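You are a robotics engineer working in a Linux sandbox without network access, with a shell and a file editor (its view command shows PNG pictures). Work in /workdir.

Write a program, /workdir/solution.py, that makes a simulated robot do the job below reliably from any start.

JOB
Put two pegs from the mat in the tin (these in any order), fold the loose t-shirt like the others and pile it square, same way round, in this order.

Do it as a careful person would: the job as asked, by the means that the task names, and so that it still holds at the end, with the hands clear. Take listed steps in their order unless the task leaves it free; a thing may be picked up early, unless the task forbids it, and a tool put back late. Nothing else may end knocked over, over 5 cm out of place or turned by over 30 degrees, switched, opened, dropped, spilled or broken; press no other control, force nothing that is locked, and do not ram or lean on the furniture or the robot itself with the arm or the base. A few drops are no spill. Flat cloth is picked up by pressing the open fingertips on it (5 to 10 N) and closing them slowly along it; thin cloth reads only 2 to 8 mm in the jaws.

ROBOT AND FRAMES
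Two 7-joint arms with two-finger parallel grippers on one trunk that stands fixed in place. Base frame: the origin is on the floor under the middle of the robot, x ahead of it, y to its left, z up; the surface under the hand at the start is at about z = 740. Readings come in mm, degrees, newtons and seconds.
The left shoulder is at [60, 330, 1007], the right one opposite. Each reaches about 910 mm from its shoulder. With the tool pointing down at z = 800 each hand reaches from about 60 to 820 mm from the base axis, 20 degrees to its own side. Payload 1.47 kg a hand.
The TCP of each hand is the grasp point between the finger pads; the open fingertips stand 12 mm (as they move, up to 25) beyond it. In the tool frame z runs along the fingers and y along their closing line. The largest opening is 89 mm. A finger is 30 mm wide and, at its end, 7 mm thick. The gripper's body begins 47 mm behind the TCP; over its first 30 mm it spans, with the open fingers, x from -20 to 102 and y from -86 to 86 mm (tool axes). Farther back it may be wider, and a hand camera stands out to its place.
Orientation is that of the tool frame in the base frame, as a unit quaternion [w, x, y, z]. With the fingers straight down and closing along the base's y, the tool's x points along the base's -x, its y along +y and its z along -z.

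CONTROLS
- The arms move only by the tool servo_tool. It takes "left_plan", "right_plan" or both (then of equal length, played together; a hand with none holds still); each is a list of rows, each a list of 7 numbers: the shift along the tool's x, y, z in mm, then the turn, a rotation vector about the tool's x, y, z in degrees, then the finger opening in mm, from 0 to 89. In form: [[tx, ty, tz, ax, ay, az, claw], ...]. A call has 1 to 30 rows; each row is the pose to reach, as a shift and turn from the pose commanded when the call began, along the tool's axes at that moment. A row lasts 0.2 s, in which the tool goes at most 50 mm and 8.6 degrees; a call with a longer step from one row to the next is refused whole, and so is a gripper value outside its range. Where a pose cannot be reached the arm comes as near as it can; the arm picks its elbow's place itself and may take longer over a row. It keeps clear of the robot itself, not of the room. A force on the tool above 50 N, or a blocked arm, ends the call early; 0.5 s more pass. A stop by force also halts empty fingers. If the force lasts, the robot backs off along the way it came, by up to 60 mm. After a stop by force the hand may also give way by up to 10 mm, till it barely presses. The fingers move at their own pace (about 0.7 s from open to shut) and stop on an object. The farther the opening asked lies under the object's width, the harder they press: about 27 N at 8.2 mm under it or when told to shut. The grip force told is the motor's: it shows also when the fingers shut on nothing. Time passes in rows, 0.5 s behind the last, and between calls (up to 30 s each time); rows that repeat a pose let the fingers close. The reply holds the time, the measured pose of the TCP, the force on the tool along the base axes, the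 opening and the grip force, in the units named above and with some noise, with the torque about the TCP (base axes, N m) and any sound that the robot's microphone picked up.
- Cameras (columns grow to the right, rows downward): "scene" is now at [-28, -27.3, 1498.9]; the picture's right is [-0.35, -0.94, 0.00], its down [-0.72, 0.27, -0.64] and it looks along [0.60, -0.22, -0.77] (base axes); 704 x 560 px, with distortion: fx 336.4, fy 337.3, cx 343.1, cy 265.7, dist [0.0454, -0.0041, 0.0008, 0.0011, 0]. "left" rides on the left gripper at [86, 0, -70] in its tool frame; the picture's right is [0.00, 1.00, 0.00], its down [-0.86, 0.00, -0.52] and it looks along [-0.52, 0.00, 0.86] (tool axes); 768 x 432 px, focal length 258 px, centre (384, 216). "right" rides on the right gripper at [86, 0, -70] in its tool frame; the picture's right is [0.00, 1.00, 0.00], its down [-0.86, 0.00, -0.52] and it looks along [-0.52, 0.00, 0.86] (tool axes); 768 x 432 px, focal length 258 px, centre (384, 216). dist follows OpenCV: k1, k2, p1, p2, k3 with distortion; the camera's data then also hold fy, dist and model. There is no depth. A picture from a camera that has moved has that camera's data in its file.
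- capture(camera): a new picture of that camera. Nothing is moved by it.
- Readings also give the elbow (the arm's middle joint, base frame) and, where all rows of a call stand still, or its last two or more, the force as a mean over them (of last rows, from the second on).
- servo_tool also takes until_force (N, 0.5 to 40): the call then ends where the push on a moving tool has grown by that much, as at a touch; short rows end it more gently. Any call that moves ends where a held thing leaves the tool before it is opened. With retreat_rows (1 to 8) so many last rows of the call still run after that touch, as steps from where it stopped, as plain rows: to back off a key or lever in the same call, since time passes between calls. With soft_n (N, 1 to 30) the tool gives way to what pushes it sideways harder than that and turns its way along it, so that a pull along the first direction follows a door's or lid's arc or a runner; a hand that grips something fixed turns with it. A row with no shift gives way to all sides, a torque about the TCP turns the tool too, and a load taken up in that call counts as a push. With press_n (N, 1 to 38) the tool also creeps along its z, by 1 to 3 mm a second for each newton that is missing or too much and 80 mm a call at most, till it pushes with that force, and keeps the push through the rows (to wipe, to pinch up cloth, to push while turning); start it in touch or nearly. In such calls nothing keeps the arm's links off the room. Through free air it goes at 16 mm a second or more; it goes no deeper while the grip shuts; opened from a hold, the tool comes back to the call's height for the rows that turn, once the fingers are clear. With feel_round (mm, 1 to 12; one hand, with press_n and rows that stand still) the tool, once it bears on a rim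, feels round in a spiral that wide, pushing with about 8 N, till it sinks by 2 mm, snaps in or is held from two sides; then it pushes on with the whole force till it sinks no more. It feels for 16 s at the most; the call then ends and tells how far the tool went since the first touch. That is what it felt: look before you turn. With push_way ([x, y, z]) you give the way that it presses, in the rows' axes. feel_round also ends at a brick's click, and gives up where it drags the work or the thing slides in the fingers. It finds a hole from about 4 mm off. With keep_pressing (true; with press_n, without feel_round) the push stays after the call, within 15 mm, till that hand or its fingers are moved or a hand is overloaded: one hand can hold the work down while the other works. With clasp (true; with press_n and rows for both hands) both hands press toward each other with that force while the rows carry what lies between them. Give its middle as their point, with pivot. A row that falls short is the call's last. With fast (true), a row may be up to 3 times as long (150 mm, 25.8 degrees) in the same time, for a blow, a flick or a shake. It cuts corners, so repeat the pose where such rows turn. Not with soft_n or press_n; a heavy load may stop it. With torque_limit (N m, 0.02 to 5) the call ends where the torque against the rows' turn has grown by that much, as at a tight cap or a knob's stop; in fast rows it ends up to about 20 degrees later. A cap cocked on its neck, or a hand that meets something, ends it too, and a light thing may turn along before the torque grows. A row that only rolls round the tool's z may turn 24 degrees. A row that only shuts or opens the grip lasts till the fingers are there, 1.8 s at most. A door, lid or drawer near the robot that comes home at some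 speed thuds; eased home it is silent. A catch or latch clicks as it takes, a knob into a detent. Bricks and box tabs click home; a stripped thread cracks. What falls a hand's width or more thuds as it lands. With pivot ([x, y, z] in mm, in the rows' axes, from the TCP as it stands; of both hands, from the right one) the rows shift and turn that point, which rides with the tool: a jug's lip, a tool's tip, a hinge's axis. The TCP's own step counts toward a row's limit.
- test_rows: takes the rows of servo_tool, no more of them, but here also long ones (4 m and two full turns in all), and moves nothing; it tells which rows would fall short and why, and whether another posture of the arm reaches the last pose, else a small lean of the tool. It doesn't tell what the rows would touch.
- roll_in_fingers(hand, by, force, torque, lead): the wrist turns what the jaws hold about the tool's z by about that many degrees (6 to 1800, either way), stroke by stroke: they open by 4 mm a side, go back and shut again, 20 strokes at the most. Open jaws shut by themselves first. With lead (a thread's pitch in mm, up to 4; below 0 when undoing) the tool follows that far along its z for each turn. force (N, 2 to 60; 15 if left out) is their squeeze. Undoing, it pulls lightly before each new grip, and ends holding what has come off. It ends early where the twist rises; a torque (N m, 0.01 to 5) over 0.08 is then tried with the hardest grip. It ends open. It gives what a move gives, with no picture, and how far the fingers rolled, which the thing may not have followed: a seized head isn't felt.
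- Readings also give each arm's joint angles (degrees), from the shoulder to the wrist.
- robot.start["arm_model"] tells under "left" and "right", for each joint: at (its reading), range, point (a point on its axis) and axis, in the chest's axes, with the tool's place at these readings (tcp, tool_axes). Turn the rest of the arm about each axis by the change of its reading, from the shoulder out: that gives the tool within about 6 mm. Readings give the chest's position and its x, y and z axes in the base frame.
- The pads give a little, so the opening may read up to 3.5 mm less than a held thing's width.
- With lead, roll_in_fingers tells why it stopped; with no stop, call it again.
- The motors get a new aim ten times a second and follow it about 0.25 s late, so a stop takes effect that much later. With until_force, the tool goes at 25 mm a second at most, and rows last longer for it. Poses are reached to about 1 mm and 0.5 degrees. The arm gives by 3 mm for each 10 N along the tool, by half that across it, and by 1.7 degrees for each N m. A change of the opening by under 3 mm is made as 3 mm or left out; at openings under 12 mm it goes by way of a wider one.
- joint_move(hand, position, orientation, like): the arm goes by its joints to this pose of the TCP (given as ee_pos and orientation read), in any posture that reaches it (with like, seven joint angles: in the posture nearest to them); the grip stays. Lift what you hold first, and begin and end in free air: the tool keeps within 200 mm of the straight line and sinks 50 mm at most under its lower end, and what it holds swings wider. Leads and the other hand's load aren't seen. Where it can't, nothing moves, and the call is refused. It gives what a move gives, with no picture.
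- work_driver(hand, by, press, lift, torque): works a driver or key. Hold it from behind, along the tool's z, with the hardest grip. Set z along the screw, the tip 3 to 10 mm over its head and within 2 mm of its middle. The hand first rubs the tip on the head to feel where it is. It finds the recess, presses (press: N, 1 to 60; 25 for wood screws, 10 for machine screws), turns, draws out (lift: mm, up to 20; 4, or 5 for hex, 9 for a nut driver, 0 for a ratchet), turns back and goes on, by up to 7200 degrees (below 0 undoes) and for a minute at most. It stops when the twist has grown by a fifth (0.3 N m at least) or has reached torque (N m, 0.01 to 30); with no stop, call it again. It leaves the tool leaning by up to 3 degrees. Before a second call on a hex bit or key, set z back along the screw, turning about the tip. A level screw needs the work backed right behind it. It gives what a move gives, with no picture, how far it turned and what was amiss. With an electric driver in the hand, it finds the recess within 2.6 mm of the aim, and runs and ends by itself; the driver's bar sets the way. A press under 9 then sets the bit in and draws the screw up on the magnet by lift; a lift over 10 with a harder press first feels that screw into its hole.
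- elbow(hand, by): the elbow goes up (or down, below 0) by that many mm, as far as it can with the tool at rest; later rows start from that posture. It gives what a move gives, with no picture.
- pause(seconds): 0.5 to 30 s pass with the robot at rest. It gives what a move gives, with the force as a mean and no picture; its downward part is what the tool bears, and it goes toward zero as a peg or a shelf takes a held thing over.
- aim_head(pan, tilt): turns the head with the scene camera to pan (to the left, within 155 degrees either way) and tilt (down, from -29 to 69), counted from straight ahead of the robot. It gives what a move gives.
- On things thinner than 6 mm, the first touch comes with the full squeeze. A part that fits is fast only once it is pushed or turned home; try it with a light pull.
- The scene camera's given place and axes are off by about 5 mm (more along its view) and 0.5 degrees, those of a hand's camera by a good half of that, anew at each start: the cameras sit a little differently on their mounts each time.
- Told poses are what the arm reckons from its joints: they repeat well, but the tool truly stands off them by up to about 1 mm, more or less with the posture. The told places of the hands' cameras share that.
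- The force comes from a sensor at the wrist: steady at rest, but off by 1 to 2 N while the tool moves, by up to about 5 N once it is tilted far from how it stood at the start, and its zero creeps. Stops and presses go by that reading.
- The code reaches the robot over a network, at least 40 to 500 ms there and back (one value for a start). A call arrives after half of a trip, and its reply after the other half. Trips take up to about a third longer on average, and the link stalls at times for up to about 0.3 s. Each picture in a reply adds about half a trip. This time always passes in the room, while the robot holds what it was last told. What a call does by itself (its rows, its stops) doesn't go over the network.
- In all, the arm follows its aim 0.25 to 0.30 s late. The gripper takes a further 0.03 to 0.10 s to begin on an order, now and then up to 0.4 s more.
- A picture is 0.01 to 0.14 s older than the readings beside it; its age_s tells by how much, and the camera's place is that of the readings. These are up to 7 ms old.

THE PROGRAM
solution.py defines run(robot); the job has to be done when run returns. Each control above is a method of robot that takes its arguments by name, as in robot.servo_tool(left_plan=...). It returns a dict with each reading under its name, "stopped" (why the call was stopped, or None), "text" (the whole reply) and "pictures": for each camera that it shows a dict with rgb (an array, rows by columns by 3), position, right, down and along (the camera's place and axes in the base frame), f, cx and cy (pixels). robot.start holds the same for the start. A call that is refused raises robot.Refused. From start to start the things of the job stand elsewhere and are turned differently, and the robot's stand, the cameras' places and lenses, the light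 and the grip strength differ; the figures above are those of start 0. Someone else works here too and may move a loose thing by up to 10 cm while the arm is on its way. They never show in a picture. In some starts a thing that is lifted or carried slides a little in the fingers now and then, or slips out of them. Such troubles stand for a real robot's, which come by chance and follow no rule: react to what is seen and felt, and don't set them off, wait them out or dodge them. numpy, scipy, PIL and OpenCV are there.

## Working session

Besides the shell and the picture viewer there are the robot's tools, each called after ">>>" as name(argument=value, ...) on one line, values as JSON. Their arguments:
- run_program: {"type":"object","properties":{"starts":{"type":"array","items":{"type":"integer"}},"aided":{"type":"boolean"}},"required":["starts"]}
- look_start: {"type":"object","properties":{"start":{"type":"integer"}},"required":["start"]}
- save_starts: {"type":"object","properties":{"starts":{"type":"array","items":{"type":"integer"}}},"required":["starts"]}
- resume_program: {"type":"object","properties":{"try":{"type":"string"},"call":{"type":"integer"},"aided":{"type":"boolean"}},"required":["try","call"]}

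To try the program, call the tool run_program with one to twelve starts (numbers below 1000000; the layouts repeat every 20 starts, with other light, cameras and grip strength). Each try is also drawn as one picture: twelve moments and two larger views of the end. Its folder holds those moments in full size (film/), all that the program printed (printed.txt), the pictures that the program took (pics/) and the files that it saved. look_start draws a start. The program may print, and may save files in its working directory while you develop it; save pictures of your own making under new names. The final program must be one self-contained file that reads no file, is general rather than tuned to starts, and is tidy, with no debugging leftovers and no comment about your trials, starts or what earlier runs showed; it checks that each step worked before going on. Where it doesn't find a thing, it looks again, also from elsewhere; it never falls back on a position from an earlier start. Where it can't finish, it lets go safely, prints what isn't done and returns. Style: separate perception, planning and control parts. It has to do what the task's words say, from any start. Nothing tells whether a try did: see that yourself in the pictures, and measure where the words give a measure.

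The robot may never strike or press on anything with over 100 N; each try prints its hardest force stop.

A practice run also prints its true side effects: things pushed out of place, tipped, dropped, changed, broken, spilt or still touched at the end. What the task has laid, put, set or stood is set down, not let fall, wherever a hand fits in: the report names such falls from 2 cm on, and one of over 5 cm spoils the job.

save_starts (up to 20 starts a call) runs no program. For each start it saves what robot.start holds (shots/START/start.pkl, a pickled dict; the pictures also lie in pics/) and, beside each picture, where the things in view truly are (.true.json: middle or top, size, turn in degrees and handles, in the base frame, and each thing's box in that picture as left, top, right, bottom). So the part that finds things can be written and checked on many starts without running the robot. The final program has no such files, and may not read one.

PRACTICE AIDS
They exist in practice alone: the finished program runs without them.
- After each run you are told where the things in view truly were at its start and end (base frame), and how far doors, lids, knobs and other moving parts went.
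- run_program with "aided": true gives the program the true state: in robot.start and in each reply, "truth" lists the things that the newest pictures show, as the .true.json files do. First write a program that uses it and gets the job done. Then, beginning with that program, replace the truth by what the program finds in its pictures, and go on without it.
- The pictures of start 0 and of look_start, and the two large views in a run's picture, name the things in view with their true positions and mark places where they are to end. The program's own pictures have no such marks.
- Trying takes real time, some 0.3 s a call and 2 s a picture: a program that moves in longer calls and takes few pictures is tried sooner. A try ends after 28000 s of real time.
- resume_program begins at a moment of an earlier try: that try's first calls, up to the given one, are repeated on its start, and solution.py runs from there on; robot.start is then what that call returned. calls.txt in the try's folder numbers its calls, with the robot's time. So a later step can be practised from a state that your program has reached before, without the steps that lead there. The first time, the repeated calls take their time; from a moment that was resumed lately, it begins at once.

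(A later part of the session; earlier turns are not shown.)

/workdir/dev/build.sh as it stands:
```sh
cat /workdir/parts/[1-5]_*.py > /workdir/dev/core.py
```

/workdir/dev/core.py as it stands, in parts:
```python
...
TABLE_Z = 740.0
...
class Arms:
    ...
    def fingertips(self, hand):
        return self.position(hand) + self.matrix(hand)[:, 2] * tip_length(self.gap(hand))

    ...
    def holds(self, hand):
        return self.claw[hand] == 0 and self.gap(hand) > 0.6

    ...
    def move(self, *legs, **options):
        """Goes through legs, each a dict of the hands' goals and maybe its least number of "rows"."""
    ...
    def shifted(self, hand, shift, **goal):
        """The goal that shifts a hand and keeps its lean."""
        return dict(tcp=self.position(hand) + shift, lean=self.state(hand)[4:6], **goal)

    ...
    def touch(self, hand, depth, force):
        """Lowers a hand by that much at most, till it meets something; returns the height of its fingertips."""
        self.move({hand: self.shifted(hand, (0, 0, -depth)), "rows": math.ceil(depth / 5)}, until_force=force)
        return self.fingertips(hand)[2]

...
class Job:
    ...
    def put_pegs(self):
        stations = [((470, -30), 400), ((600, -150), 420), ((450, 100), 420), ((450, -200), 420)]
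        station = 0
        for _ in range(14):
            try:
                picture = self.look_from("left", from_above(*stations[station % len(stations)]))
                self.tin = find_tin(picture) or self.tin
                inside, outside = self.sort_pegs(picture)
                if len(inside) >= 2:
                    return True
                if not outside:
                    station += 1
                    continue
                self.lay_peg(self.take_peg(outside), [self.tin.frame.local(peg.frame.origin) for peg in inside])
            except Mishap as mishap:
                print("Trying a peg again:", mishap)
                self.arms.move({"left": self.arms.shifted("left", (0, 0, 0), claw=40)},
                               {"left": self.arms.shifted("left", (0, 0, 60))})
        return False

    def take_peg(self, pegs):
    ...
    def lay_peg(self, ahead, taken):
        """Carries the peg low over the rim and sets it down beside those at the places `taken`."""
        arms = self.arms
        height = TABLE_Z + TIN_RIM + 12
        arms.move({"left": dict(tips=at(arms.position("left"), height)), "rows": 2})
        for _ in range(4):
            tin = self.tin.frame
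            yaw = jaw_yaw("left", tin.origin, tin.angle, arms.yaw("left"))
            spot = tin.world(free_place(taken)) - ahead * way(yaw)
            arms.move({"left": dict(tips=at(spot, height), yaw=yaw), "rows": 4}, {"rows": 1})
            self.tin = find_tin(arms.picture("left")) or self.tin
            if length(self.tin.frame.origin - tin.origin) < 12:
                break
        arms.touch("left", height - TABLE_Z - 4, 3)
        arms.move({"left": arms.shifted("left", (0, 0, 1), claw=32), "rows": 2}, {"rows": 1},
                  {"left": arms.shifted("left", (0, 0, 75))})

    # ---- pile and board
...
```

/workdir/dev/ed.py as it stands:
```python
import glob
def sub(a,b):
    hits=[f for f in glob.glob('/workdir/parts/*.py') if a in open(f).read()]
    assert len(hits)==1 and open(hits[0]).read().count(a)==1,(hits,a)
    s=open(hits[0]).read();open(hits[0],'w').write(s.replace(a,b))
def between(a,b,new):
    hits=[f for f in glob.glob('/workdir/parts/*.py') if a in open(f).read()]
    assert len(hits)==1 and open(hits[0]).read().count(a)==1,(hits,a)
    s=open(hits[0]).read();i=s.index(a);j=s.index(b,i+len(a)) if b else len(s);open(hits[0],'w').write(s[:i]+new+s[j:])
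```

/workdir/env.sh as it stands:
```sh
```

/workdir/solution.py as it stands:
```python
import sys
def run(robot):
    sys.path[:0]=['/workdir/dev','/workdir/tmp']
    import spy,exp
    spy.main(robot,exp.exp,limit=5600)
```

```bash
cd /workdir; sed -n 301,600p parts/5_job.py
```

```text
    def withdraw(self, hand):
        """Opens a hand and takes it out of the way."""
        arms, goal = self.arms, PARKED if hand == "left" else from_above((500, -620), 460)
        with contextlib.suppress(Mishap):
            arms.move({hand: dict(claw=40)}, {hand: arms.raised(hand, 900)})
        try:
            arms.move({hand: goal}, fast=True)
        except Mishap:
            with contextlib.suppress(Mishap):
                arms.swing_to(hand, goal["tcp"], goal["yaw"], goal["lean"])

    def put_cloth_down(self):
        """Lays down any cloth that is still held up and withdraws the hands; returns where the held end lies."""
        arms = self.arms
        lifted = [hand for hand in HANDS if arms.holds(hand)
                  and (arms.fingertips(hand)[2] > TABLE_Z + 120 or arms.fingertips(hand)[0] < TABLE_NEAR + 20)]
        keeper = lifted[-1] if lifted else None
        for hand in HANDS:
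            if hand != keeper:
                self.withdraw(hand)
        if keeper is None:
            return None
        line = min(free_up_to(self.tin) - 150, -320.0)
        with contextlib.suppress(Mishap):
            arms.move({keeper: dict(tips=at(arms.fingertips(keeper), max(arms.fingertips(keeper)[2], 1000)))},
                      {keeper: dict(tips=np.array([560, line, 1230]))})
            arms.move({keeper: dict(tips=np.array([590, line, 1000]))},
                      {keeper: dict(tips=np.array([380, line, TABLE_Z + 40]))})
        self.withdraw(keeper)
        return np.array([350.0, line])

    # ---- folding

    def fold_over(self, grip, frame, side, fold):
        """Pinches an edge and lays it over on the other side of the crease."""
        arms = self.arms
        self.pinch({"right": grip}, anchored=fold.anchored)
        u, v = frame.local(arms.fingertips("right")[:2])
        reach = max(side * u - fold.crease, 8.0)

        def over(share, z, lean, back=0.0):
            place = frame.world((u - side * 2 * reach * share, v - back))
            return {"right": dict(tips=at(place, TABLE_Z + z), wish=lean * side * frame.u), "rows": 2}

        arms.move(over(0.17, 10 + 0.35 * reach, 0), over(0.5, 12 + 0.55 * reach, 10),
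                  over(0.85, 18 + 0.3 * reach, 25, 0.4 * fold.tug), over(1.0, 20, 38, fold.tug))
        arms.let_go(["right"], 22)

    def turn_in(self, mask, frame, side, fold):
        """Makes one fold of a side and makes sure of it; returns the cloth's new outline."""
        for deeper in (0, 3, 7, 13):
            grip = edge_grip(mask, frame, side, fold.along, fold.inset + deeper, self.obstacles() + [self.board])
            try:
                self.fold_over(grip, frame, side, fold)
            except Mishap as mishap:
                print("Taking a side again:", mishap)
                self.arms.let_go(["right"])
            _, mask = self.look_at_shirt(TABLE_Z + 6)
            if reach_out(mask, frame, side, fold.along) < STRIP_HALF + 20:
                return mask
        raise Mishap("a side does not fold over")

    def fold_sides(self, frame, mask):
        """Turns in the hem's ends, the sleeves and whatever still stands out; returns the strip's frame and outline."""
        hem = SideFold(along=hem_length(mask, frame) - 54, inset=5, anchored=True, crease=HEM_CREASE, tug=0)
        sleeve = SideFold(along=155, inset=6, anchored=False, crease=SLEEVE_CREASE, tug=16)
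        for side in (1, -1):
            for fold in (hem, sleeve):
                mask = self.turn_in(mask, frame, side, fold)
        for repairs in range(4):
            frame = find_strip(mask, frame)
            side, along, reach = widest_place(mask, frame)
            if reach < STRIP_HALF + 13 + 2 * repairs:
                return frame, mask
            mask = self.turn_in(mask, frame, side, SideFold(along, inset=7, anchored=True, crease=88, tug=0))
        raise Mishap("the sides do not stay folded")

    def slide_cloth(self, spot, shift):
        """Presses the open fingertips on the folded cloth and slides it over the table."""
        arms = self.arms
        low = TABLE_Z + 22
        lean = reach_lean("right", at(spot + shift, low))
        yaw = heading(lean) if length(lean) else 0.0
        arms.move({"right": dict(tips=at(spot, low + 70), yaw=yaw, lean=lean, claw=89)}, {"rows": 1}, fast=True)
        arms.move({"right": dict(tips=at(spot, low), lean=lean)})
        slide = {"right": dict(tips=at(spot + shift, low), lean=lean), "rows": 3 + int(length(shift) / 20)}
        arms.press("right", 5, {"rows": 5}, slide, {"rows": 1})
        arms.move({"right": dict(tips=at(spot + shift, low + 70))})

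    def take_shoulders(self, frame, mask):
        """Pinches both shoulders, once they lie far enough on the table; returns the strip's frame and outline."""
        inset = 5.0
        for _ in range(5):
            short = TABLE_NEAR - 4 - frame.world(both_halves([NECK]))[:, 0].min()
            if short > 0:
                self.slide_cloth(frame.world((0, HEM_END[1] - 50)), (short + 20) * frame.v)
                frame = Frame(frame.world((0, short + 15)), frame.angle)
            else:
                try:
                    self.pinch(shoulder_grips(mask, frame, inset), splay=65)
                    return frame, mask
                except Mishap as mishap:
                    print("Taking the shoulders again:", mishap)
                    self.arms.let_go(HANDS)
                    inset += 5
            _, mask = self.look_at_shirt(TABLE_Z + 6)
            frame = find_strip(mask, frame)
        raise Mishap("the shoulders cannot be taken")

    def fold_in_half(self, frame, mask):
        """Takes both shoulders, tows the hem into the left hand's reach and lays the collar over onto it."""
        arms = self.arms
        frame, mask = self.take_shoulders(frame, mask)
        held = {hand: frame.local(arms.fingertips(hand)[:2]) for hand in HANDS}
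        travel = max(hem_length(mask, frame), FOLDED_LENGTH) + 5 - 2 * np.mean([place[1] for place in held.values()])
        end = frame.world(held["left"] + (0, travel))
        tow = max(end[0] - left_reach(end[1], TABLE_Z + 30, 45), 0.0)

        def to(shift, z, rows=1):
            places = {hand: at(frame.world(held[hand] + (0, shift - tow)), TABLE_Z + z) for hand in HANDS}
            return dict(rows=rows, **{hand: dict(tips=places[hand], wish=(0, -20 * SIDE[hand])) for hand in HANDS})

        arms.move(to(tow * 0.8, 20), to(0, 22, 3))
        arc = np.linspace(0, math.pi, 16)[1:]
        arms.move(*(to(travel * (1 - math.cos(turn)) / 2, 27 + 90 * math.sin(turn)) for turn in arc))
        arms.let_go(HANDS, 22)

    # ---- piling

    def look_at_pack(self, near):
        """The folded shirt's box and outline, if it is neat."""
        view, mask = self.look_at_shirt(TABLE_Z + 12, from_above(near, 440))
        pack = bulk_box(GRID[mask], 0.0)
        fault = pack_fault(view, mask, pack, self.pile)
        if fault:
            raise Mishap("the shirt is badly folded: " + fault)
        return pack, mask

    def slide_pack(self, goal, near):
        """Slides the folded shirt till the middle of its fold is at the goal and both hands get at the fold's ends."""
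        for attempt in range(4):
            pack, mask = self.look_at_pack(near)
            shift = goal - pack.frame.world((0, -pack.depth / 2))
            in_reach = all(can_pinch(hand, grip, self.obstacles()) for hand, grip in pack_grips(pack, mask).items())
            if length(shift) < 16 + 6 * attempt and in_reach:
                return pack, mask
            self.slide_cloth(pack.frame.world((0, np.sign(shift[0]) * (pack.depth / 2 - 60))), shift)
            near = goal + (90, 0)
        raise Mishap("the folded shirt does not slide to its place")

    def pile_up(self):
        """Brings the pile within reach of both hands, lays the folded shirt on it and puts the pile back."""
        line = min(free_up_to(self.tin) - 175, -325.0)
        self.slide_pack(np.array([PACK_X, line]), (560, line))
        self.look_at_board(self.board.frame)
        self.home = self.board.frame
        try:
            self.slide_board(Frame((BOARD_X, line), 0), 0)
            self.lay_on_pile(self.take_pack())
        except Mishap:
            self.lower_hands()
            raise
        finally:
            self.return_board()

    def return_board(self):
        """Slides the board back to where it was taken from."""
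        for _ in range(3):
            try:
                self.look_at_board(self.board.frame)
                self.slide_board(self.home, 180)
                self.home = None
                return
            except Mishap as mishap:
                print("Putting the board back again:", mishap)
                self.withdraw("right")

    def take_pack(self):
        """Pinches both ends of the folded shirt's fold; returns the shirt's frame."""
        goal = np.array([PACK_X, self.pile.frame.origin[1]])
        for _ in range(3):
            pack, mask = self.slide_pack(goal, goal + (60, 0))
            try:
                self.pinch(pack_grips(pack, mask), surface=TABLE_Z + 8, splay=90)
                return pack.frame
            except Mishap as mishap:
                print("Taking the folded shirt again:", mishap)
                self.arms.let_go(HANDS, 44)
        raise Mishap("the folded shirt cannot be taken")

    def lay_on_pile(self, frame):
        """Lifts the folded shirt till it hangs, so as not to drag the pile, and lays it down toward the robot."""
        arms = self.arms
        inward = {hand: unit(frame.v - SIDE[hand] * frame.u) for hand in HANDS}
        held = {hand: frame.local(arms.fingertips(hand)[:2]) for hand in HANDS}
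        turn = wrap(self.board.frame.angle - frame.angle)
        yaws = {hand: arms.yaw(hand) + turn for hand in HANDS}
        pile, top = Frame(self.pile.frame.world(PILE_AIM), self.board.frame.angle), self.pile.top

        def to(place, ahead, z, rows, lean):
            return dict(rows=rows, **{hand: dict(tips=at(place.world(held[hand] + (SIDE[hand], ahead)), z),
                                                 wish=lean * inward[hand], yaw=yaws[hand]) for hand in HANDS})

        self.laid = True
        arms.move(to(frame, 0, TABLE_Z + 50, 2, 10), to(frame, -40, top + LIFT, 7, 20),
                  to(pile, LIFT - 10, top + LIFT, 5, 20))
        arms.move(to(pile, 62, top + 85, 6, 25), to(pile, 22, top + 45, 3, 30), to(pile, 0, top + 16, 3, 30),
                  {"rows": 1})
        arms.let_go(HANDS, 40)

    def lower_hands(self):
        """Lets go of the cloth just above the pile."""
        arms = self.arms
        for hand in HANDS:
            if arms.holds(hand):
                tips = arms.fingertips(hand)
                with contextlib.suppress(Mishap):
                    arms.move({hand: dict(tips=at(tips, min(tips[2], self.pile.top + 35)))})
        for hand in HANDS:
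            self.withdraw(hand)

    def check_pile(self):
        """Makes sure that the shirt lies on the pile, neat and square."""
        view = View(self.look_at_board(self.board.frame), self.pile.top + 6)
        pile = self.pile._replace(frame=Frame(self.pile.frame.origin, self.board.frame.angle))
        fault = pile_fault(view, pile)
        if fault:
            raise Mishap("the shirt lies badly on the pile: " + fault)

    def clear_pile(self):
        """Lifts the shirt straight up off the pile, if it lies there, and puts it down on the table."""
        arms, pile = self.arms, self.pile
        for v in (-60, 0, 60):
            try:
                arms.pinch({"right": Grip(pile.frame.world((0, v)), pile.frame.u, 50.0)}, pile.top + 20, anchored=False)
                arms.move({"right": dict(tips=at(arms.fingertips("right"), pile.top + 430)), "rows": 12})
                break
            except Mishap:
                arms.let_go(["right"], 50)
        self.put_cloth_down()
        self.laid = False

    # ---- the whole job

    def fold_and_pile(self):
        """Goes at the shirt till it lies well on the pile; returns None then, else what went wrong last."""
        fault = "there was no time for it"
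        for _ in range(5):
            if self.home is not None or self.arms.time() > LAST_START:
                break
            try:
                if self.laid:
                    self.clear_pile()
                self.fold_in_half(*self.fold_sides(*self.spread()))
                self.pile_up()
                self.check_pile()
                return None
            except Mishap as mishap:
                fault = str(mishap)
                print("The shirt has to be done again:", fault)
                self.put_cloth_down()
        return fault

    def run(self):
        """Does the job; returns what is not done."""
        self.get_ready()
        if not self.put_pegs():
            return ["the pegs are not both in the tin", "the shirt is not begun"]
        fault = self.fold_and_pile() if self.find_pile() else "the pile was not found"
        undone = [] if self.put_pegs() else ["the pegs are not both in the tin"]
        if fault:
            undone.append("the shirt is not neatly on the pile, since " + fault)
        if self.home is not None:
            undone.append("the board with the pile is not back in its place")
        return undone


def run(robot):
    job = Job(robot)
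    try:
        undone = job.run()
    except Mishap as mishap:
        undone = ["the job was broken off, since %s" % mishap]
        job.put_cloth_down()
    print("Not done: %s." % "; ".join(undone) if undone else "Done.")
```

```bash
cd /workdir; . ./env.sh; cat dev/fake.py; cat dev/dry.py; cat tmp/d2.py; ls runs/027_start120 | head; ls runs/027_start120/pics | head -20; diff <(sed 's/ *$//' tmp/core_027.py) dev/core.py | wc -l
```

```text
import pickle,numpy as np,json,os,sys
from scipy.spatial.transform import Rotation as Rot
from lib import Arm
class Fake:
    """kinematic stand-in that only checks the rows"""
    class Refused(Exception): pass
    def __init__(s,n=0):
        s.start=pickle.load(open(f'/workdir/shots/{n}/start.pkl','rb'));s.start['truth']=json.load(open(f'/workdir/shots/{n}/pics/000_right.true.json'))['things']
        s.d=dict(s.start);s.A={h:Arm(s.start['arm_model'][h]) for h in('left','right')}
    def setp(s,h,p,R,q0=None):
        q,e=s.A[h].ik(p,R,np.array(s.d[h+'_joint angles'])*[1,1,.7,1,1,1,1] if q0 is None else q0,60)
        if e>3: s.d['text']+=f'\n{h} out of reach {e:.0f} at {p.round()}'
        x,y,z,w=Rot.from_matrix(R).as_quat();s.d[h+'_ee_pos']=list(p);s.d[h+'_orientation']=[w,x,y,z];s.d[h+'_joint angles']=list(q)
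    def servo_tool(s,left_plan=None,right_plan=None,**k):
        s.d=dict(s.d);s.d['text']='';sc=3 if k.get('fast') else 1
        for h,pl in(('left',left_plan),('right',right_plan)):
            if pl is None: continue
            assert 1<=len(pl)<=30
            w,x,y,z=s.d[h+'_orientation'];R=Rot.from_quat([x,y,z,w]).as_matrix();p=np.array(s.d[h+'_ee_pos']);pr=np.zeros(7)
            for r in np.array(pl):
                assert np.linalg.norm(r[:3]-pr[:3])<=50*sc,(r,pr)
                assert np.degrees((Rot.from_rotvec(r[3:6],degrees=True)*Rot.from_rotvec(pr[3:6],degrees=True).inv()).magnitude())<=8.6*sc,(r,pr)
                s.setp(h,p+R@r[:3],R@Rot.from_rotvec(r[3:6],degrees=True).as_matrix());pr=r
            s.d[h+'_finger_gap']=max(3,r[6])
        s.d['time']=round(s.d['time']+0.7+0.2*len(left_plan or right_plan),1);return s.d
    def joint_move(s,hand,position,orientation,like=None):
        s.d=dict(s.d);w,x,y,z=orientation;s.setp(hand,np.array(position),Rot.from_quat([x,y,z,w]).as_matrix(),like);return s.d
    def capture(s,camera): return s.start
"""kinematic dry run with drawn shirts"""
import os,sys,numpy as np,cv2
os.makedirs('/workdir/tmp/start1',exist_ok=True);os.chdir('/workdir/tmp/start1');open('log.txt','w')
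import fake,spy,core
from core import *
from geo import load
def poly(fr,pts):
    m=np.zeros(GRID_SHAPE,np.uint8);cv2.fillPoly(m,[np.round(to_cells(fr.world(pts))).astype(np.int32)],1);return m>0
FULL=np.vstack([SHIRT_HALF,SHIRT_HALF[::-1]*[-1,1]])
def pic(mask,motif=None,eye=(420,-400,1300)):
    im=np.zeros(GRID_SHAPE+(3,),np.uint8);im[:]=(200,160,110);im[mask]=(70,110,80)
    if motif is not None: cv2.circle(im,tuple(to_cells(motif).astype(int).tolist()),8,(230,110,40),-1)
    c=to_cells(eye[:2]);return dict(rgb=im,position=np.array(eye,float),right=np.array([0,-1.,0]),down=np.array([-1.,0,0]),along=np.array([0,0,-1.]),f=(eye[2]-744)/2,cx=c[0],cy=c[1])
class F(fake.Fake):
    q=[]
    def capture(s,camera): return {'pictures':{camera:s.q.pop(0) if len(s.q)>1 else s.q[0]}}
def show():
    for l in open('log.txt'):
        if 'pic ' not in l: print(l[:230].rstrip().replace('F [0.0,0.0,0.0] ','').replace('F [0.0,0.0,0.1] ',''))
from dry import *
import sys
def exp(sp,core):
    r=sp.r;job=core.Job(sp);job.get_ready();job.pile=Pile(Frame((561,-826),0),210,234,789);job.tin=Box(Frame((570,-30),0),122,122)
    job.board=Box(Frame((567,-823),ANG),250,310)
    fl=Frame((X,Y),1)
    a=FULL.copy();a[:,0]=np.minimum(a[:,0],107);b=a.copy();b[:,0]=np.maximum(b[:,0],-107)
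    pack=lambda x,y:pic(poly(Frame((x,y),0),[(-107,0),(107,0),(107,244),(-107,244)]))
    core.pack_fault=lambda *a:None;job.square_up=lambda:None;r.q=[pic(poly(fl,FULL)),pic(poly(fl,FULL)),pic(poly(fl,a)),pic(poly(fl,a)),pic(poly(fl,b)),pack(440,Y),pack(650,-303)]
    def lab(near):
        job.look_from("right", from_above(near.origin + (-30,0), 480), left=PARKED)
        old,new,pile=job.board.frame,near,job.pile.frame
        job.pile=job.pile._replace(frame=Frame(new.world(old.local(pile.origin)),0));job.board=job.board._replace(frame=near)
    job.look_at_board=lab
    flat=job.spread();job.fold_in_half(*job.fold_sides(*flat));job.pile_up()
X,Y,ANG=map(float,sys.argv[1:4])
spy.main(F(1),exp,scene=False);show()
calls.txt
film
film.png
l001_put_pegs.json
l001_put_pegs.png
l002_take_peg.json
l002_take_peg.png
l003_lay_peg.json
l003_lay_peg.png
l004_put_pegs.json
000_left.json
000_left.png
000_right.json
000_right.png
000_scene.json
000_scene.png
005_left.json
005_left.png
007_left.json
007_left.png
015_left.json
015_left.png
020_left.json
020_left.png
022_left.json
022_left.png
029_left.json
029_left.png
034_left.json
034_left.png
332
```

```bash
cd /workdir; diff tmp/core_027.py dev/core.py
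```

```text
27c27
< NECK, SLEEVE_TIP, SLEEVE_FOOT, ARMPIT, HEM_END = SHIRT_HALF[[3, 5, 6, 7, 8]]
---
> NECK, SHOULDER_END, SLEEVE_TIP, SLEEVE_FOOT, ARMPIT, HEM_END = SHIRT_HALF[3:9]
158c158
<     """A picture as seen from straight above, true to scale at the height z, its colours balanced on the table's wood."""
---
>     """A picture as seen from straight above, true to scale at the height z, with the wood setting its colours."""
296c296,297
<     return Frame(leaves - LEAVES_V * unit(root - leaves), heading(root - leaves)) if 25 < length(root - leaves) < 60 else None
---
>     down = root - leaves
>     return Frame(leaves - LEAVES_V * unit(down), heading(down)) if 25 < length(down) < 60 else None
386c387,388
<     edge = np.vstack([along_edge([(205, 80), SLEEVE_TIP, SLEEVE_FOOT, ARMPIT], 5), along_edge([(177, 220), (175, 390)], 12)])
---
>     edge = np.vstack([along_edge([(205, 80), SLEEVE_TIP, SLEEVE_FOOT, ARMPIT], 5),
>                       along_edge([(177, 220), (175, 390)], 12)])
392,393c394,397
< BODY = Pattern(both_halves(np.vstack([TOP_EDGE, along_edge([NECK, SHIRT_HALF[4]], 8), along_edge([(176, 235), (175, 420)], 12)])), TRUNK)
< STRIP = Pattern(both_halves(np.vstack([TOP_EDGE, along_edge([NECK, (90, 16)], 3), along_edge([(96, 60), (105, 240), (98, 430)], 7)])), TRUNK)
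---
> BODY = Pattern(both_halves(np.vstack([TOP_EDGE, along_edge([NECK, SHOULDER_END], 8),
>                                       along_edge([(176, 235), (175, 420)], 12)])), TRUNK)
> STRIP = Pattern(both_halves(np.vstack([TOP_EDGE, along_edge([NECK, (90, 16)], 3),
>                                        along_edge([(96, 60), (105, 240), (98, 430)], 7)])), TRUNK)
436,437c440,442
<     """The frame of a shirt that lies at full length, fitted to its shoulders and sides since its hem may be turned under."""
<     guesses = [Frame(hem.world((u, v)), hem.angle + turn) for u in (-20, 0, 20) for v in (-10, 10, 30, 50) for turn in (-4, 0, 4)]
---
>     """The frame of a shirt at full length, fitted to its shoulders and sides since its hem may be turned under."""
>     guesses = [Frame(hem.world((u, v)), hem.angle + turn)
>                for u in (-20, 0, 20) for v in (-10, 10, 30, 50) for turn in (-4, 0, 4)]
500c505
< def pile_fault(view, mask, pile):
---
> def pile_fault(view, pile):
501a507
>     mask = min(cloth_blobs(view), key=lambda blob: length(GRID[blob].mean(0) - pile.frame.origin))
617c623,624
<         return min([8.0] + [gap_to(box, peg.frame.world(finger + shift)).min() for box in obstacles]) - 0.1 * length(shift)
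---
>         gaps = [gap_to(box, peg.frame.world(finger + shift)).min() for box in obstacles]
>         return min([8.0] + gaps) - 0.1 * length(shift)
622a630,635
> def free_place(taken):
>     """The place for a peg, in the tin's frame, that lies farthest from the places taken."""
>     places = np.array([(0.0, 19.0), (0.0, -19.0)])
>     return max(places, key=lambda place: min((length(place - other) for other in taken), default=0))
> 
> 
663a677,690
> def end_grip(view, mask, near, turn, obstacles):
>     """A grip on the corner nearest to the place given, else by turns on a flap and on the sharpest corners."""
>     middle = GRID[mask].mean(0)
>     if near is not None:
>         grips = [tip_grip(tip_at(mask, nearest(outline(mask), near)), 14, 30)]
>     else:
>         flap = poking_end(view, mask)
>         grips = [tip_grip((flap, unit(middle - flap)), 3, 25)] + [tip_grip(tip, 14, 30) for tip in sharp_tips(mask)]
>     grips = [grip for grip in grips + [Grip(middle, way(90), 40)] if can_pinch("right", grip, obstacles)]
>     if not grips:
>         raise Mishap("no end of the shirt can be reached")
>     return grips[0 if near is not None else turn % min(len(grips), 4)]
> 
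> 
675c702
<     return float(box_corners(tin)[:, 1].min()) if tin is not None else -150.0
---
>     return float(box_corners(tin)[:, 1].min())
679c706
<     """The y along which the shirt is laid: between tin and pile, near the left hand, but with that much room to the tin."""
---
>     """The y along which the shirt is laid: between tin and pile, near the left hand, with that room to the tin."""
688c715
<         slope = unit(SHIRT_HALF[4] - NECK) * (side, 1)
---
>         slope = unit(SHOULDER_END - NECK) * (side, 1)
696c723
<     """A grip on the fold near each of its ends, with the outer finger beside the cloth so that both halves are held alike."""
---
>     """A grip near each end of the fold, with the outer finger beside the cloth so that both halves are held alike."""
716c743
<     """A grip on a side with the outer finger beside the cloth: only if the very edge is held does the flap turn over."""
---
>     """A grip on a side with the outer finger beside the cloth: a flap turns over only if its very edge is held."""
718c745,746
<     grips = [Grip(frame.world((side * (edge - inset - more), along)), -side * frame.u, 26.0) for more in range(0, 60, 10)]
---
>     spots = [frame.world((side * (edge - inset - more), along)) for more in range(0, 60, 10)]
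>     grips = [Grip(spot, -side * frame.u, 26.0) for spot in spots]
792,793d819
<         scale = 3.0 if options.get("fast") else 1.0
<         now = {hand: self.state(hand) for hand in hands}
795,803c821
<         path = []
<         for leg in legs:
<             goal = {hand: self._goal(hand, now[hand], **leg.get(hand, {})) for hand in hands}
<             count = leg.get("rows", 1)
<             for change in (goal[hand] - now[hand] for hand in hands):
<                 turn = abs(change[3]) + length(change[4:6])
<                 count = max(count, math.ceil(length(change[:3]) / (49.0 * scale)), math.ceil(turn / (8.4 * scale)))
<             path += [{hand: now[hand] + (goal[hand] - now[hand]) * (i + 1) / count for hand in hands} for i in range(count)]
<             now = goal
---
>         path = self._path(hands, legs, 3.0 if options.get("fast") else 1.0)
809a828
>             gaps = np.array([[length(states[hand][:3] - self.position(hand)) for hand in hands] for states in part])
813,814c832
<                 reached = np.argmin([sum(length(states[hand][:3] - self.position(hand)) for hand in hands) for states in part])
<                 path = part[reached:] + path
---
>                 path = part[gaps.sum(1).argmin():] + path
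819c837
<             elif "out of reach" in self.reply["text"] and any(length(part[-1][hand][:3] - self.position(hand)) > 20 for hand in hands):
---
>             elif "out of reach" in self.reply["text"] and gaps[-1].max() > 20:
821a840,853
>     def _path(self, hands, legs, pace):
>         """The hands' states row by row, in steps no longer than a row allows."""
>         now, path = {hand: self.state(hand) for hand in hands}, []
>         for leg in legs:
>             goal = {hand: self._goal(hand, now[hand], **leg.get(hand, {})) for hand in hands}
>             changes = {hand: goal[hand] - now[hand] for hand in hands}
>             count = leg.get("rows", 1)
>             for change in changes.values():
>                 turn = abs(change[3]) + length(change[4:6])
>                 count = max(count, math.ceil(length(change[:3]) / (49.0 * pace)), math.ceil(turn / (8.4 * pace)))
>             path += [{hand: now[hand] + changes[hand] * (i + 1) / count for hand in hands} for i in range(count)]
>             now = goal
>         return path
> 
824c856
<         """A place is that of the TCP or of the fingertips; with no lean given the hand keeps as near the wish as it can."""
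---
>         """A place is that of the TCP or of the fingertips; with no lean given the hand keeps near the wish."""
864a897,900
>     def raised(self, hand, z):
>         """The goal that brings a hand straight up to that height, if it is lower."""
>         return self.shifted(hand, (0, 0, max(z - self.position(hand)[2], 0)))
> 
874,875c910,914
<     def pinch(self, grips, surface=TABLE_Z, prefer=None, anchored=True):
<         """Presses the open fingertips on the cloth and closes them; if anchored, the inner finger stays put."""
---
>     def pinch(self, grips, surface=TABLE_Z, splay=None, anchored=True):
>         """Presses the open fingertips on the cloth and closes them; if anchored, the inner finger stays put.
> 
>         With `splay` the hands are turned outward by about that much, so that they can work close together.
>         """
881c920
<             yaw = jaw_yaw(hand, tips, heading(inward), (prefer or {}).get(hand))
---
>             yaw = jaw_yaw(hand, tips, heading(inward), splay and SIDE[hand] * splay)
897c936,937
<             return dict(tips=self.fingertips(hand) - along * self.matrix(hand)[:, 2] + (0, 0, up), wish=self.state(hand)[4:6])
---
>             tips = self.fingertips(hand) - along * self.matrix(hand)[:, 2] + (0, 0, up)
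>             return dict(tips=tips, wish=self.state(hand)[4:6])
927c967
<         return [box for box in (self.tin, self.pile) if box is not None]
---
>         return [self.tin, self.pile]
940,942c980,983
<         goals = {hand: goal, **others}
<         low = {h: self.arms.shifted(h, (0, 0, 880 - self.arms.position(h)[2])) for h in goals if self.arms.position(h)[2] < 840}
<         self.arms.move(*([low] if low else []), goals, {"rows": 2}, fast=True)
---
>         """Takes a picture from the goal; hands that are low rise first."""
>         arms, goals = self.arms, {hand: goal, **others}
>         rise = {h: arms.raised(h, 880) for h in goals if arms.position(h)[2] < 840}
>         arms.move(*([rise] if rise else []), goals, {"rows": 2}, fast=True)
944,945c985,986
<             self.arms.untwist(h, 18)
<         return self.arms.picture(hand)
---
>             arms.untwist(h, 18)
>         return arms.picture(hand)
1013,1014c1054
<             spots = [(0.0, 19.0), (0.0, -19.0)]
<             spot = tin.world(max(spots, key=lambda s: min((length(np.subtract(s, t)) for t in taken), default=0))) - ahead * way(yaw)
---
>             spot = tin.world(free_place(taken)) - ahead * way(yaw)
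1030d1069
<             self.tin = self.tin or find_tin(first)
1050,1051c1089,1090
<                 self.pile = self.pile._replace(frame=Frame(new.world(old.local(pile.origin)), pile.angle + wrap(new.angle - old.angle)))
<                 self.board = board
---
>                 moved = Frame(new.world(old.local(pile.origin)), pile.angle + wrap(new.angle - old.angle))
>                 self.board, self.pile = board, self.pile._replace(frame=moved)
1106,1108c1145,1150
<         """Gets the shirt to lie flat and face down with its collar toward the robot; returns its frame and outline."""
<         hem_lays, lowest, misses, failures = 0, None, 0, 0
<         while self.arms.time() < LAST_SPREAD:
---
>         """Gets the shirt to lie flat and face down with its collar toward the robot; returns its frame and outline.
> 
>         A heap is laid out by two corners, that by its sleeves, and that by its hem.
>         """
>         hem_lays, lowest, guesses, failures = 0, None, 0, 0
>         while self.arms.time() < LAST_SPREAD and failures < 8:
1120c1162,1164
<                 grips, swing = sleeve_grips(view, mask, self.obstacles()) if lowest is None and failures < 2 else ({}, 0.0)
---
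>                 grips, swing = {}, 0.0
>                 if lowest is None and failures < 2:
>                     grips, swing = sleeve_grips(view, mask, self.obstacles())
1122,1123c1166,1167
<                     grips, swing = {"right": self.any_end(view, mask, lowest, misses)}, 0.0
<                     misses += 1
---
>                     grips, swing = {"right": end_grip(view, mask, lowest, guesses, self.obstacles())}, 0.0
>                     guesses += 1
1134,1145d1177
<     def any_end(self, view, mask, near, misses):
<         """A grip on the corner nearest to the place given, else on a flap or, after misses, on the sharpest corners in turn."""
<         if near is not None:
<             grips = [tip_grip(tip_at(mask, nearest(outline(mask), near)), 14, 30)]
<         else:
<             flap = poking_end(view, mask)
<             grips = [tip_grip((flap, unit(GRID[mask].mean(0) - flap)), 3, 25)] + [tip_grip(tip, 14, 30) for tip in sharp_tips(mask)]
<         grips = [grip for grip in grips + [Grip(GRID[mask].mean(0), way(90), 40)] if can_pinch("right", grip, self.obstacles())]
<         if not grips:
<             raise Mishap("no end of the shirt can be reached")
<         return grips[0 if near is not None else misses % min(len(grips), 4)]
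< 
1149c1181
<         If the shirt hangs too short to be held by a corner, it is laid down instead and that lowest place is returned.
---
>         If it hangs too short to be held by a corner, it is laid down instead and that lowest place is returned.
1155,1156c1187,1190
<                   {"right": dict(tcp=(470, -540, 1005)), "left": dict(tcp=(430, -160, 960), yaw=-60, lean=25 * way(-60), claw=89)})
<         found = [blob & (GRID[..., 1] > -470) for blob in cloth_blobs(View(arms.picture("left"), TABLE_Z + 4), self.pile)]
---
>                   {"right": dict(tcp=(470, -540, 1005)),
>                    "left": dict(tcp=(430, -160, 960), yaw=-60, lean=25 * way(-60), claw=89)})
>         view = View(arms.picture("left"), TABLE_Z + 4)
>         found = [blob & (GRID[..., 1] > -470) for blob in cloth_blobs(view, self.pile)]
1162c1196,1197
<         arms.move({"right": dict(tips=np.array([470, -480, 900])), "left": PARKED}, {"right": dict(tips=np.array([400, -480, TABLE_Z + 50]))})
---
>         arms.move({"right": dict(tips=np.array([470, -480, 900])), "left": PARKED},
>                   {"right": dict(tips=np.array([400, -480, TABLE_Z + 50]))})
1212c1247
<             arms.move({hand: dict(claw=40)}, {hand: arms.shifted(hand, (0, 0, max(900 - arms.position(hand)[2], 0)))})
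---
>             arms.move({hand: dict(claw=40)}, {hand: arms.raised(hand, 900)})
1220c1255
<         """Lays whatever cloth is still held up on the table and withdraws the hands; returns where the held end lies."""
---
>         """Lays down any cloth that is still held up and withdraws the hands; returns where the held end lies."""
1234c1269,1270
<             arms.move({keeper: dict(tips=np.array([590, line, 1000]))}, {keeper: dict(tips=np.array([380, line, TABLE_Z + 40]))})
---
>             arms.move({keeper: dict(tips=np.array([590, line, 1000]))},
>                       {keeper: dict(tips=np.array([380, line, TABLE_Z + 40]))})
1270,1271c1306,1308
<         """Turns in the ends of the hem, the sleeves, then whatever still stands out; returns the strip's frame and outline."""
<         hem, sleeve = SideFold(hem_length(mask, frame) - 54, 5, True, HEM_CREASE, 0), SideFold(155, 6, False, SLEEVE_CREASE, 16)
---
>         """Turns in the hem's ends, the sleeves and whatever still stands out; returns the strip's frame and outline."""
>         hem = SideFold(along=hem_length(mask, frame) - 54, inset=5, anchored=True, crease=HEM_CREASE, tug=0)
>         sleeve = SideFold(along=155, inset=6, anchored=False, crease=SLEEVE_CREASE, tug=16)
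1280c1317
<             mask = self.turn_in(mask, frame, side, SideFold(along, 7, True, 88, 0))
---
>             mask = self.turn_in(mask, frame, side, SideFold(along, inset=7, anchored=True, crease=88, tug=0))
1291,1292c1328,1329
<         arms.press("right", 5, {"rows": 5}, {"right": dict(tips=at(spot + shift, low), lean=lean), "rows": 3 + int(length(shift) / 20)},
<                    {"rows": 1})
---
>         slide = {"right": dict(tips=at(spot + shift, low), lean=lean), "rows": 3 + int(length(shift) / 20)}
>         arms.press("right", 5, {"rows": 5}, slide, {"rows": 1})
1305c1342
<                     self.pinch(shoulder_grips(mask, frame, inset), prefer={hand: SIDE[hand] * 65 for hand in HANDS})
---
>                     self.pinch(shoulder_grips(mask, frame, inset), splay=65)
1325,1326c1362,1363
<             return {**{hand: dict(tips=at(frame.world(held[hand] + (0, shift - tow)), TABLE_Z + z), wish=(0, -20 * SIDE[hand]))
<                        for hand in HANDS}, "rows": rows}
---
>             places = {hand: at(frame.world(held[hand] + (0, shift - tow)), TABLE_Z + z) for hand in HANDS}
>             return dict(rows=rows, **{hand: dict(tips=places[hand], wish=(0, -20 * SIDE[hand])) for hand in HANDS})
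1329c1366,1367
<         arms.move(*(to(travel * (1 - math.cos(turn)) / 2, 27 + 90 * math.sin(turn)) for turn in np.linspace(0, math.pi, 16)[1:]))
---
>         arc = np.linspace(0, math.pi, 16)[1:]
>         arms.move(*(to(travel * (1 - math.cos(turn)) / 2, 27 + 90 * math.sin(turn)) for turn in arc))
1388c1426
<                 self.pinch(pack_grips(pack, mask), surface=TABLE_Z + 8, prefer={hand: SIDE[hand] * 90 for hand in HANDS})
---
>                 self.pinch(pack_grips(pack, mask), surface=TABLE_Z + 8, splay=90)
1396c1434
<         """Lifts the folded shirt till it hangs, so that it does not drag the pile, and lays it down toward the robot."""
---
>         """Lifts the folded shirt till it hangs, so as not to drag the pile, and lays it down toward the robot."""
1405,1406c1443,1444
<             return {**{hand: dict(tips=at(place.world(held[hand] + (SIDE[hand], ahead)), z), wish=lean * inward[hand], yaw=yaws[hand])
<                        for hand in HANDS}, "rows": rows}
---
>             return dict(rows=rows, **{hand: dict(tips=at(place.world(held[hand] + (SIDE[hand], ahead)), z),
>                                                  wish=lean * inward[hand], yaw=yaws[hand]) for hand in HANDS})
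1409,1410c1447,1450
<         arms.move(to(frame, 0, TABLE_Z + 50, 2, 10), to(frame, -40, top + LIFT, 7, 20), to(pile, LIFT - 10, top + LIFT, 5, 20))
<         arms.move(to(pile, 62, top + 85, 6, 25), to(pile, 22, top + 45, 3, 30), to(pile, 0, top + 16, 3, 30), {"rows": 1})
---
>         arms.move(to(frame, 0, TABLE_Z + 50, 2, 10), to(frame, -40, top + LIFT, 7, 20),
>                   to(pile, LIFT - 10, top + LIFT, 5, 20))
>         arms.move(to(pile, 62, top + 85, 6, 25), to(pile, 22, top + 45, 3, 30), to(pile, 0, top + 16, 3, 30),
>                   {"rows": 1})
1417a1458
>                 tips = arms.fingertips(hand)
1419c1460
<                     arms.move({hand: dict(tips=at(arms.fingertips(hand), min(arms.fingertips(hand)[2], self.pile.top + 35)))})
---
>                     arms.move({hand: dict(tips=at(tips, min(tips[2], self.pile.top + 35)))})
1427c1468
<         fault = pile_fault(view, min(cloth_blobs(view), key=lambda mask: length(GRID[mask].mean(0) - pile.frame.origin)), pile)
---
>         fault = pile_fault(view, pile)
1449c1490,1492
<         while self.home is None and self.arms.time() < LAST_START:
---
>         for _ in range(5):
>             if self.home is not None or self.arms.time() > LAST_START:
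>                 break
1466c1509,1510
<         self.put_pegs()
---
>         if not self.put_pegs():
>             return ["the pegs are not both in the tin", "the shirt is not begun"]
```

```bash
cd /workdir; . ./env.sh; cat > tmp/e_rel.py <<'EOF'
from ed import sub, between
sub('''                print("Trying a peg again:", mishap)
                self.arms.move({"left": self.arms.shifted("left", (0, 0, 0), claw=40)},
                               {"left": self.arms.shifted("left", (0, 0, 60))})
        return False
''','''                print("Trying a peg again:", mishap)
                self.set_down_peg(40)
        return False
''')
sub('''        arms.touch("left", height - TABLE_Z - 4, 3)
        arms.move({"left": arms.shifted("left", (0, 0, 1), claw=32), "rows": 2}, {"rows": 1},
                  {"left": arms.shifted("left", (0, 0, 75))})
''','''        self.set_down_peg(32)

    def set_down_peg(self, opening):
        """Lowers the peg, if one is held, till it rests; then the hand opens and rises."""
        arms = self.arms
        height = arms.fingertips("left")[2] - TABLE_Z - 4
        if arms.holds("left") and height > 10:
            arms.touch("left", height, 3)
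        arms.move({"left": arms.shifted("left", (0, 0, 1), claw=opening), "rows": 2}, {"rows": 1},
                  {"left": arms.shifted("left", (0, 0, 75))})
''')
EOF
python3 tmp/e_rel.py; sh dev/build.sh; grep -n "set_down_peg" -A1 dev/core.py; grep -n "lay_peg" -B1 -A22 dev/core.py | sed -n 20,70p; cat runs/027_start120/log.txt | head -30 | cut -c1-220
```

```text
1013:                self.set_down_peg(40)
1014-        return False
--
1058:        self.set_down_peg(32)
1059-
1060:    def set_down_peg(self, opening):
1061-        """Lowers the peg, if one is held, till it rests; then the hand opens and rises."""
1028-            if not pegs:
1029-                raise Mishap("the peg is not where it was")
1030-            aim = peg.frame
1031-            peg = min(pegs, key=lambda seen: length(seen.frame.origin - aim.origin))
1032-            if length(peg.frame.origin - aim.origin) < 15 and abs(wrap(peg.frame.angle - aim.angle, 180)) < 15:
--
1044-
1045:    def lay_peg(self, ahead, taken):
1046-        """Carries the peg low over the rim and sets it down beside those at the places `taken`."""
1047-        arms = self.arms
1048-        height = TABLE_Z + TIN_RIM + 12
1049-        arms.move({"left": dict(tips=at(arms.position("left"), height)), "rows": 2})
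1050-        for _ in range(4):
1051-            tin = self.tin.frame
1052-            yaw = jaw_yaw("left", tin.origin, tin.angle, arms.yaw("left"))
1053-            spot = tin.world(free_place(taken)) - ahead * way(yaw)
1054-            arms.move({"left": dict(tips=at(spot, height), yaw=yaw), "rows": 4}, {"rows": 1})
1055-            self.tin = find_tin(arms.picture("left")) or self.tin
1056-            if length(self.tin.frame.origin - tin.origin) < 12:
1057-                break
1058-        self.set_down_peg(32)
1059-
1060-    def set_down_peg(self, opening):
1061-        """Lowers the peg, if one is held, till it rests; then the hand opens and rises."""
1062-        arms = self.arms
1063-        height = arms.fingertips("left")[2] - TABLE_Z - 4
1064-        if arms.holds("left") and height > 10:
1065-            arms.touch("left", height, 3)
1066-        arms.move({"left": arms.shifted("left", (0, 0, 1), claw=opening), "rows": 2}, {"rows": 1},
1067-                  {"left": arms.shifted("left", (0, 0, 75))})
[4|3.7|c1] joint l [399,91,1000] gap 89.0 F [0.3,0.2,0.4] q [36,-12,-1,124,0,68,-10]; 
[9|8.0|c2] joint r [380,-400,1200] gap 89.0 F [-0.3,-1.2,0.5] q [-18,-49,0,129,10,70,-19]; 
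[12|9.9|c3] put_pegs 6 fast l [433,-31,1036] gap 89.0 F [-0.2,0.4,0.3] q [34,-6,18,121,-29,49,68]; 
[14|9.9|c4]   pic l001_put_pegs [[443, -360, 742], [519, -342, 741], [541, -463, 741], [463, -292, 743], [615, -418, 741]] 0.17 867.0
[14|9.9|c4]   = find_tin (F(613,-26,1.5),121.0,125.1)
[14|9.9|c4]   = find_pegs ((F(448,-32,81.9),17.0,70.1),(F(507,-29,105.9),17.3,69.2))
[17|12.6|c5] put_pegs.take_peg 8 fast l [448,-31,845] gap 89.0 F [0.0,0.0,-0.1] q [24,21,20,113,-10,48,-48]; 
[19|12.6|c6]   pic l002_take_peg [[443, -360, 742], [519, -342, 741], [541, -463, 741], [463, -292, 743], [615, -418, 741]] 0.17 867.0
[19|12.6|c6]   = find_pegs ((F(510,-32,105.3),23.7,73.5),(F(452,-34,80.5),17.1,74.6))
[21|14.6|c7] put_pegs.take_peg 5 l [452,-34,792] gap 35.5 F [0.2,0.2,0.7] q [25,27,19,113,-13,42,-48]; 
[25|16.5|c8] take_peg.touch 7 until_force l [453,-33,772] gap 35.5 F [-0.2,0.7,0.8] q [26,30,18,113,-14,39,-47]; stopped in row 6 (left hand): the force on the tool changed by as much as was asked; the c
[28|18.0|c9] put_pegs.take_peg 2 l [453,-33,776] gap 16.6 F [0.0,0.5,0.5] q [26,29,18,113,-14,40,-47]; 
[30|19.1|c10] put_pegs.lay_peg 2 l [452,-33,825] gap 16.6 F [0.1,0.4,-0.1] q [24,24,20,112,-11,46,-49]; 
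[34|20.9|c11] put_pegs.lay_peg 5 l [633,-24,824] gap 16.3 F [-0.2,0.6,0.1] q [23,50,14,68,-12,63,-51]; 
[36|20.9|c12]   pic l003_lay_peg [[443, -360, 742], [519, -342, 741], [541, -463, 741], [463, -292, 743], [615, -418, 741]] 0.17 867.0
[36|20.9|c12]   = find_tin (F(622,-30,0.0),124.0,120.0)
[43|24.1|c13] lay_peg.touch 12 until_force l [633,-24,780] gap 16.3 F [0.0,0.4,0.9] q [23,54,13,69,-12,59,-51]; stopped in row 12 (left hand): the force on the tool changed by as much as was asked; the 
[46|25.8|c14] put_pegs.lay_peg 5 l [632,-25,855] gap 32.3 F [-0.1,0.5,-0.2] q [23,48,14,66,-11,67,-51]; 
[48|27.8|c15] put_pegs 7 fast l [432,-31,1037] gap 89.0 F [-0.1,0.1,0.2] q [44,-6,8,120,-31,50,70]; 
[50|27.8|c16]   pic l004_put_pegs [[443, -360, 742], [519, -342, 741], [541, -463, 741], [463, -292, 743], [615, -418, 741]] 0.17 867.0
[50|27.8|c16]   = find_tin (F(612,-26,2.7),118.9,124.8)
[50|27.8|c16]   = find_pegs ((F(629,-20,90.0),18.0,72.0),(F(508,-29,108.4),17.1,69.6))
[53|30.3|c17] put_pegs.take_peg 7 fast l [508,-29,844] gap 89.0 F [-0.3,0.3,0.2] q [30,28,10,101,-6,52,-29]; 
[54|30.3|c18]   pic l005_take_peg [[443, -360, 742], [519, -342, 741], [541, -463, 741], [463, -292, 743], [615, -418, 741]] 0.17 867.0
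[55|30.3|c18]   = find_pegs ((F(635,-18,90.0),22.0,76.0),(F(511,-30,105.9),17.0,75.0))
[57|32.4|c19] put_pegs.take_peg 5 l [511,-30,792] gap 35.5 F [0.0,0.2,0.2] q [30,33,10,102,-8,46,-30]; 
[61|34.3|c20] take_peg.touch 7 until_force l [511,-30,772] gap 35.8 F [-0.4,0.2,0.8] q [30,36,10,102,-8,43,-30]; stopped in row 6 (left hand): the force on the tool changed by as much as was asked; the c
[64|35.8|c21] put_pegs.take_peg 2 l [511,-30,776] gap 16.6 F [-0.1,0.5,0.6] q [30,35,10,102,-8,44,-30]; 
[66|36.9|c22] put_pegs.lay_peg 2 l [510,-30,824] gap 16.6 F [-0.1,0.0,-0.5] q [29,30,11,101,-7,50,-31]; 
[70|38.6|c23] put_pegs.lay_peg 5 l [594,-27,825] gap 16.6 F [-0.2,0.1,0.1] q [25,42,12,80,-10,58,-48]; 
```

```bash
cd /workdir; . ./env.sh; cd tmp; python3 d2.py 290 -345 -20 2>&1 | tail -15 | cut -c1-200; cd ..; python3 -m pyflakes dev/core.py 2>&1 | head; awk 'length>120' dev/core.py | wc -l; python3 - <<'EOF'
import ast,re
src=open('/workdir/dev/core.py').read()
t=ast.parse(src)
names=set()
for n in ast.walk(t):
    if isinstance(n,(ast.FunctionDef,ast.ClassDef)): names.add(n.name)
for n in t.body:
    if isinstance(n,ast.Assign):
        for x in ast.walk(n.targets[0]):
            if isinstance(x,ast.Name): names.add(x.id)
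for n in sorted(names):
    if len(re.findall(r'\b'+n+r'\b',src))<2: print('unused',n)
# undefined globals
import builtins,importlib.util,dis,types
spec=importlib.util.spec_from_file_location('c','/workdir/dev/core.py');m=importlib.util.module_from_spec(spec);spec.loader.exec_module(m)
def walk(c):
    for i in dis.get_instructions(c):
        if i.opname=='LOAD_GLOBAL' and not hasattr(m,i.argval) and not hasattr(builtins,i.argval): print('undefined',i.argval,c.co_name)
    for k in c.co_consts:
        if isinstance(k,types.CodeType): walk(k)
walk(compile(src,'x','exec'))
EOF
```

```text
[2|112.5|c80] pinch.pinch 7 fast l [650,-217,853] gap 38.0 q [35,58,8,61,21,32,-48]; r [653,-383,851] gap 38.0 q [-3,30,-7,98,19,52,89];
[2|113.8|c81] pinch.pinch 3 l [650,-217,783] gap 38.0 q [36,65,8,59,25,27,-52]; r [653,-383,781] gap 38.0 q [-5,36,-4,99,20,44,87];
[2|115.9|c82] pinch.press 7 press_n l [668,-211,783] gap 3 q [37,69,4,52,29,31,-54];
[2|118.0|c83] pinch.press 7 press_n r [671,-389,781] gap 3 q [-7,39,-2,94,18,46,89];
[2|121.5|c84] pile_up.lay_on_pile 14 l [506,-249,982] gap 3 q [56,39,-5,66,1,55,-17]; r [506,-423,982] gap 3 q [-16,-10,-3,128,22,54,79];
[2|124.8|c85] pile_up.lay_on_pile 13 l [343,-247,827] gap 3 q [74,30,-11,112,-25,11,19]; r [343,-426,827] gap 3 q [-26,-20,-8,166,48,37,37];
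[2|126.1|c86] lay_on_pile.let_go 3 l [327,-230,892] gap 40.0 q [72,19,-7,116,-26,18,18]; r [326,-443,892] gap 40.0 q [-36,-33,-6,163,34,53,47];
[2|128.4|c87] pile_up.return_board 8 fast l [400,90,1000] gap 89.0 q [43,-11,-7,124,-2,68,-8]; r [397,-325,1116] gap 89.0 q [-9,-53,7,145,8,57,-6];
[2|131.1|c89] return_board.slide_board 10 fast r [316,-375,881] gap 89.0 q [-41,-44,33,164,27,57,148];
[2|132.4|c90] return_board.slide_board 3 r [316,-375,815] gap 89.0 q [-33,-29,28,170,23,37,154];
[2|135.3|c91] slide_board.touch 11 until_force r [316,-375,763] gap 89.0 q [-16,-12,7,172,5,19,166];
[2|140.8|c92] slide_board.press 24 press_n r [410,-827,763] gap 89.0 q [-52,41,-4,94,4,44,145];
[2|142.1|c93] return_board.slide_board 3 r [402,-824,863] gap 89.0 q [-53,30,-3,93,3,56,145];
[3|145.2|c94] return_board.slide_board 12 fast l [400,90,1000] gap 89.0 q [37,-11,-1,124,0,68,-10]; r [499,-823,1116] gap 89.0 q [-66,23,13,71,21,68,-60];
[3|145.2|c95] END
python3.13: No module named pyflakes
0
```

```bash
cd /workdir; cp solution.py tmp/solution_stub.py; cp dev/core.py solution.py; cp dev/core.py tmp/core_028.py; cp -r parts tmp/parts_v10; nproc
```

```text
2
```

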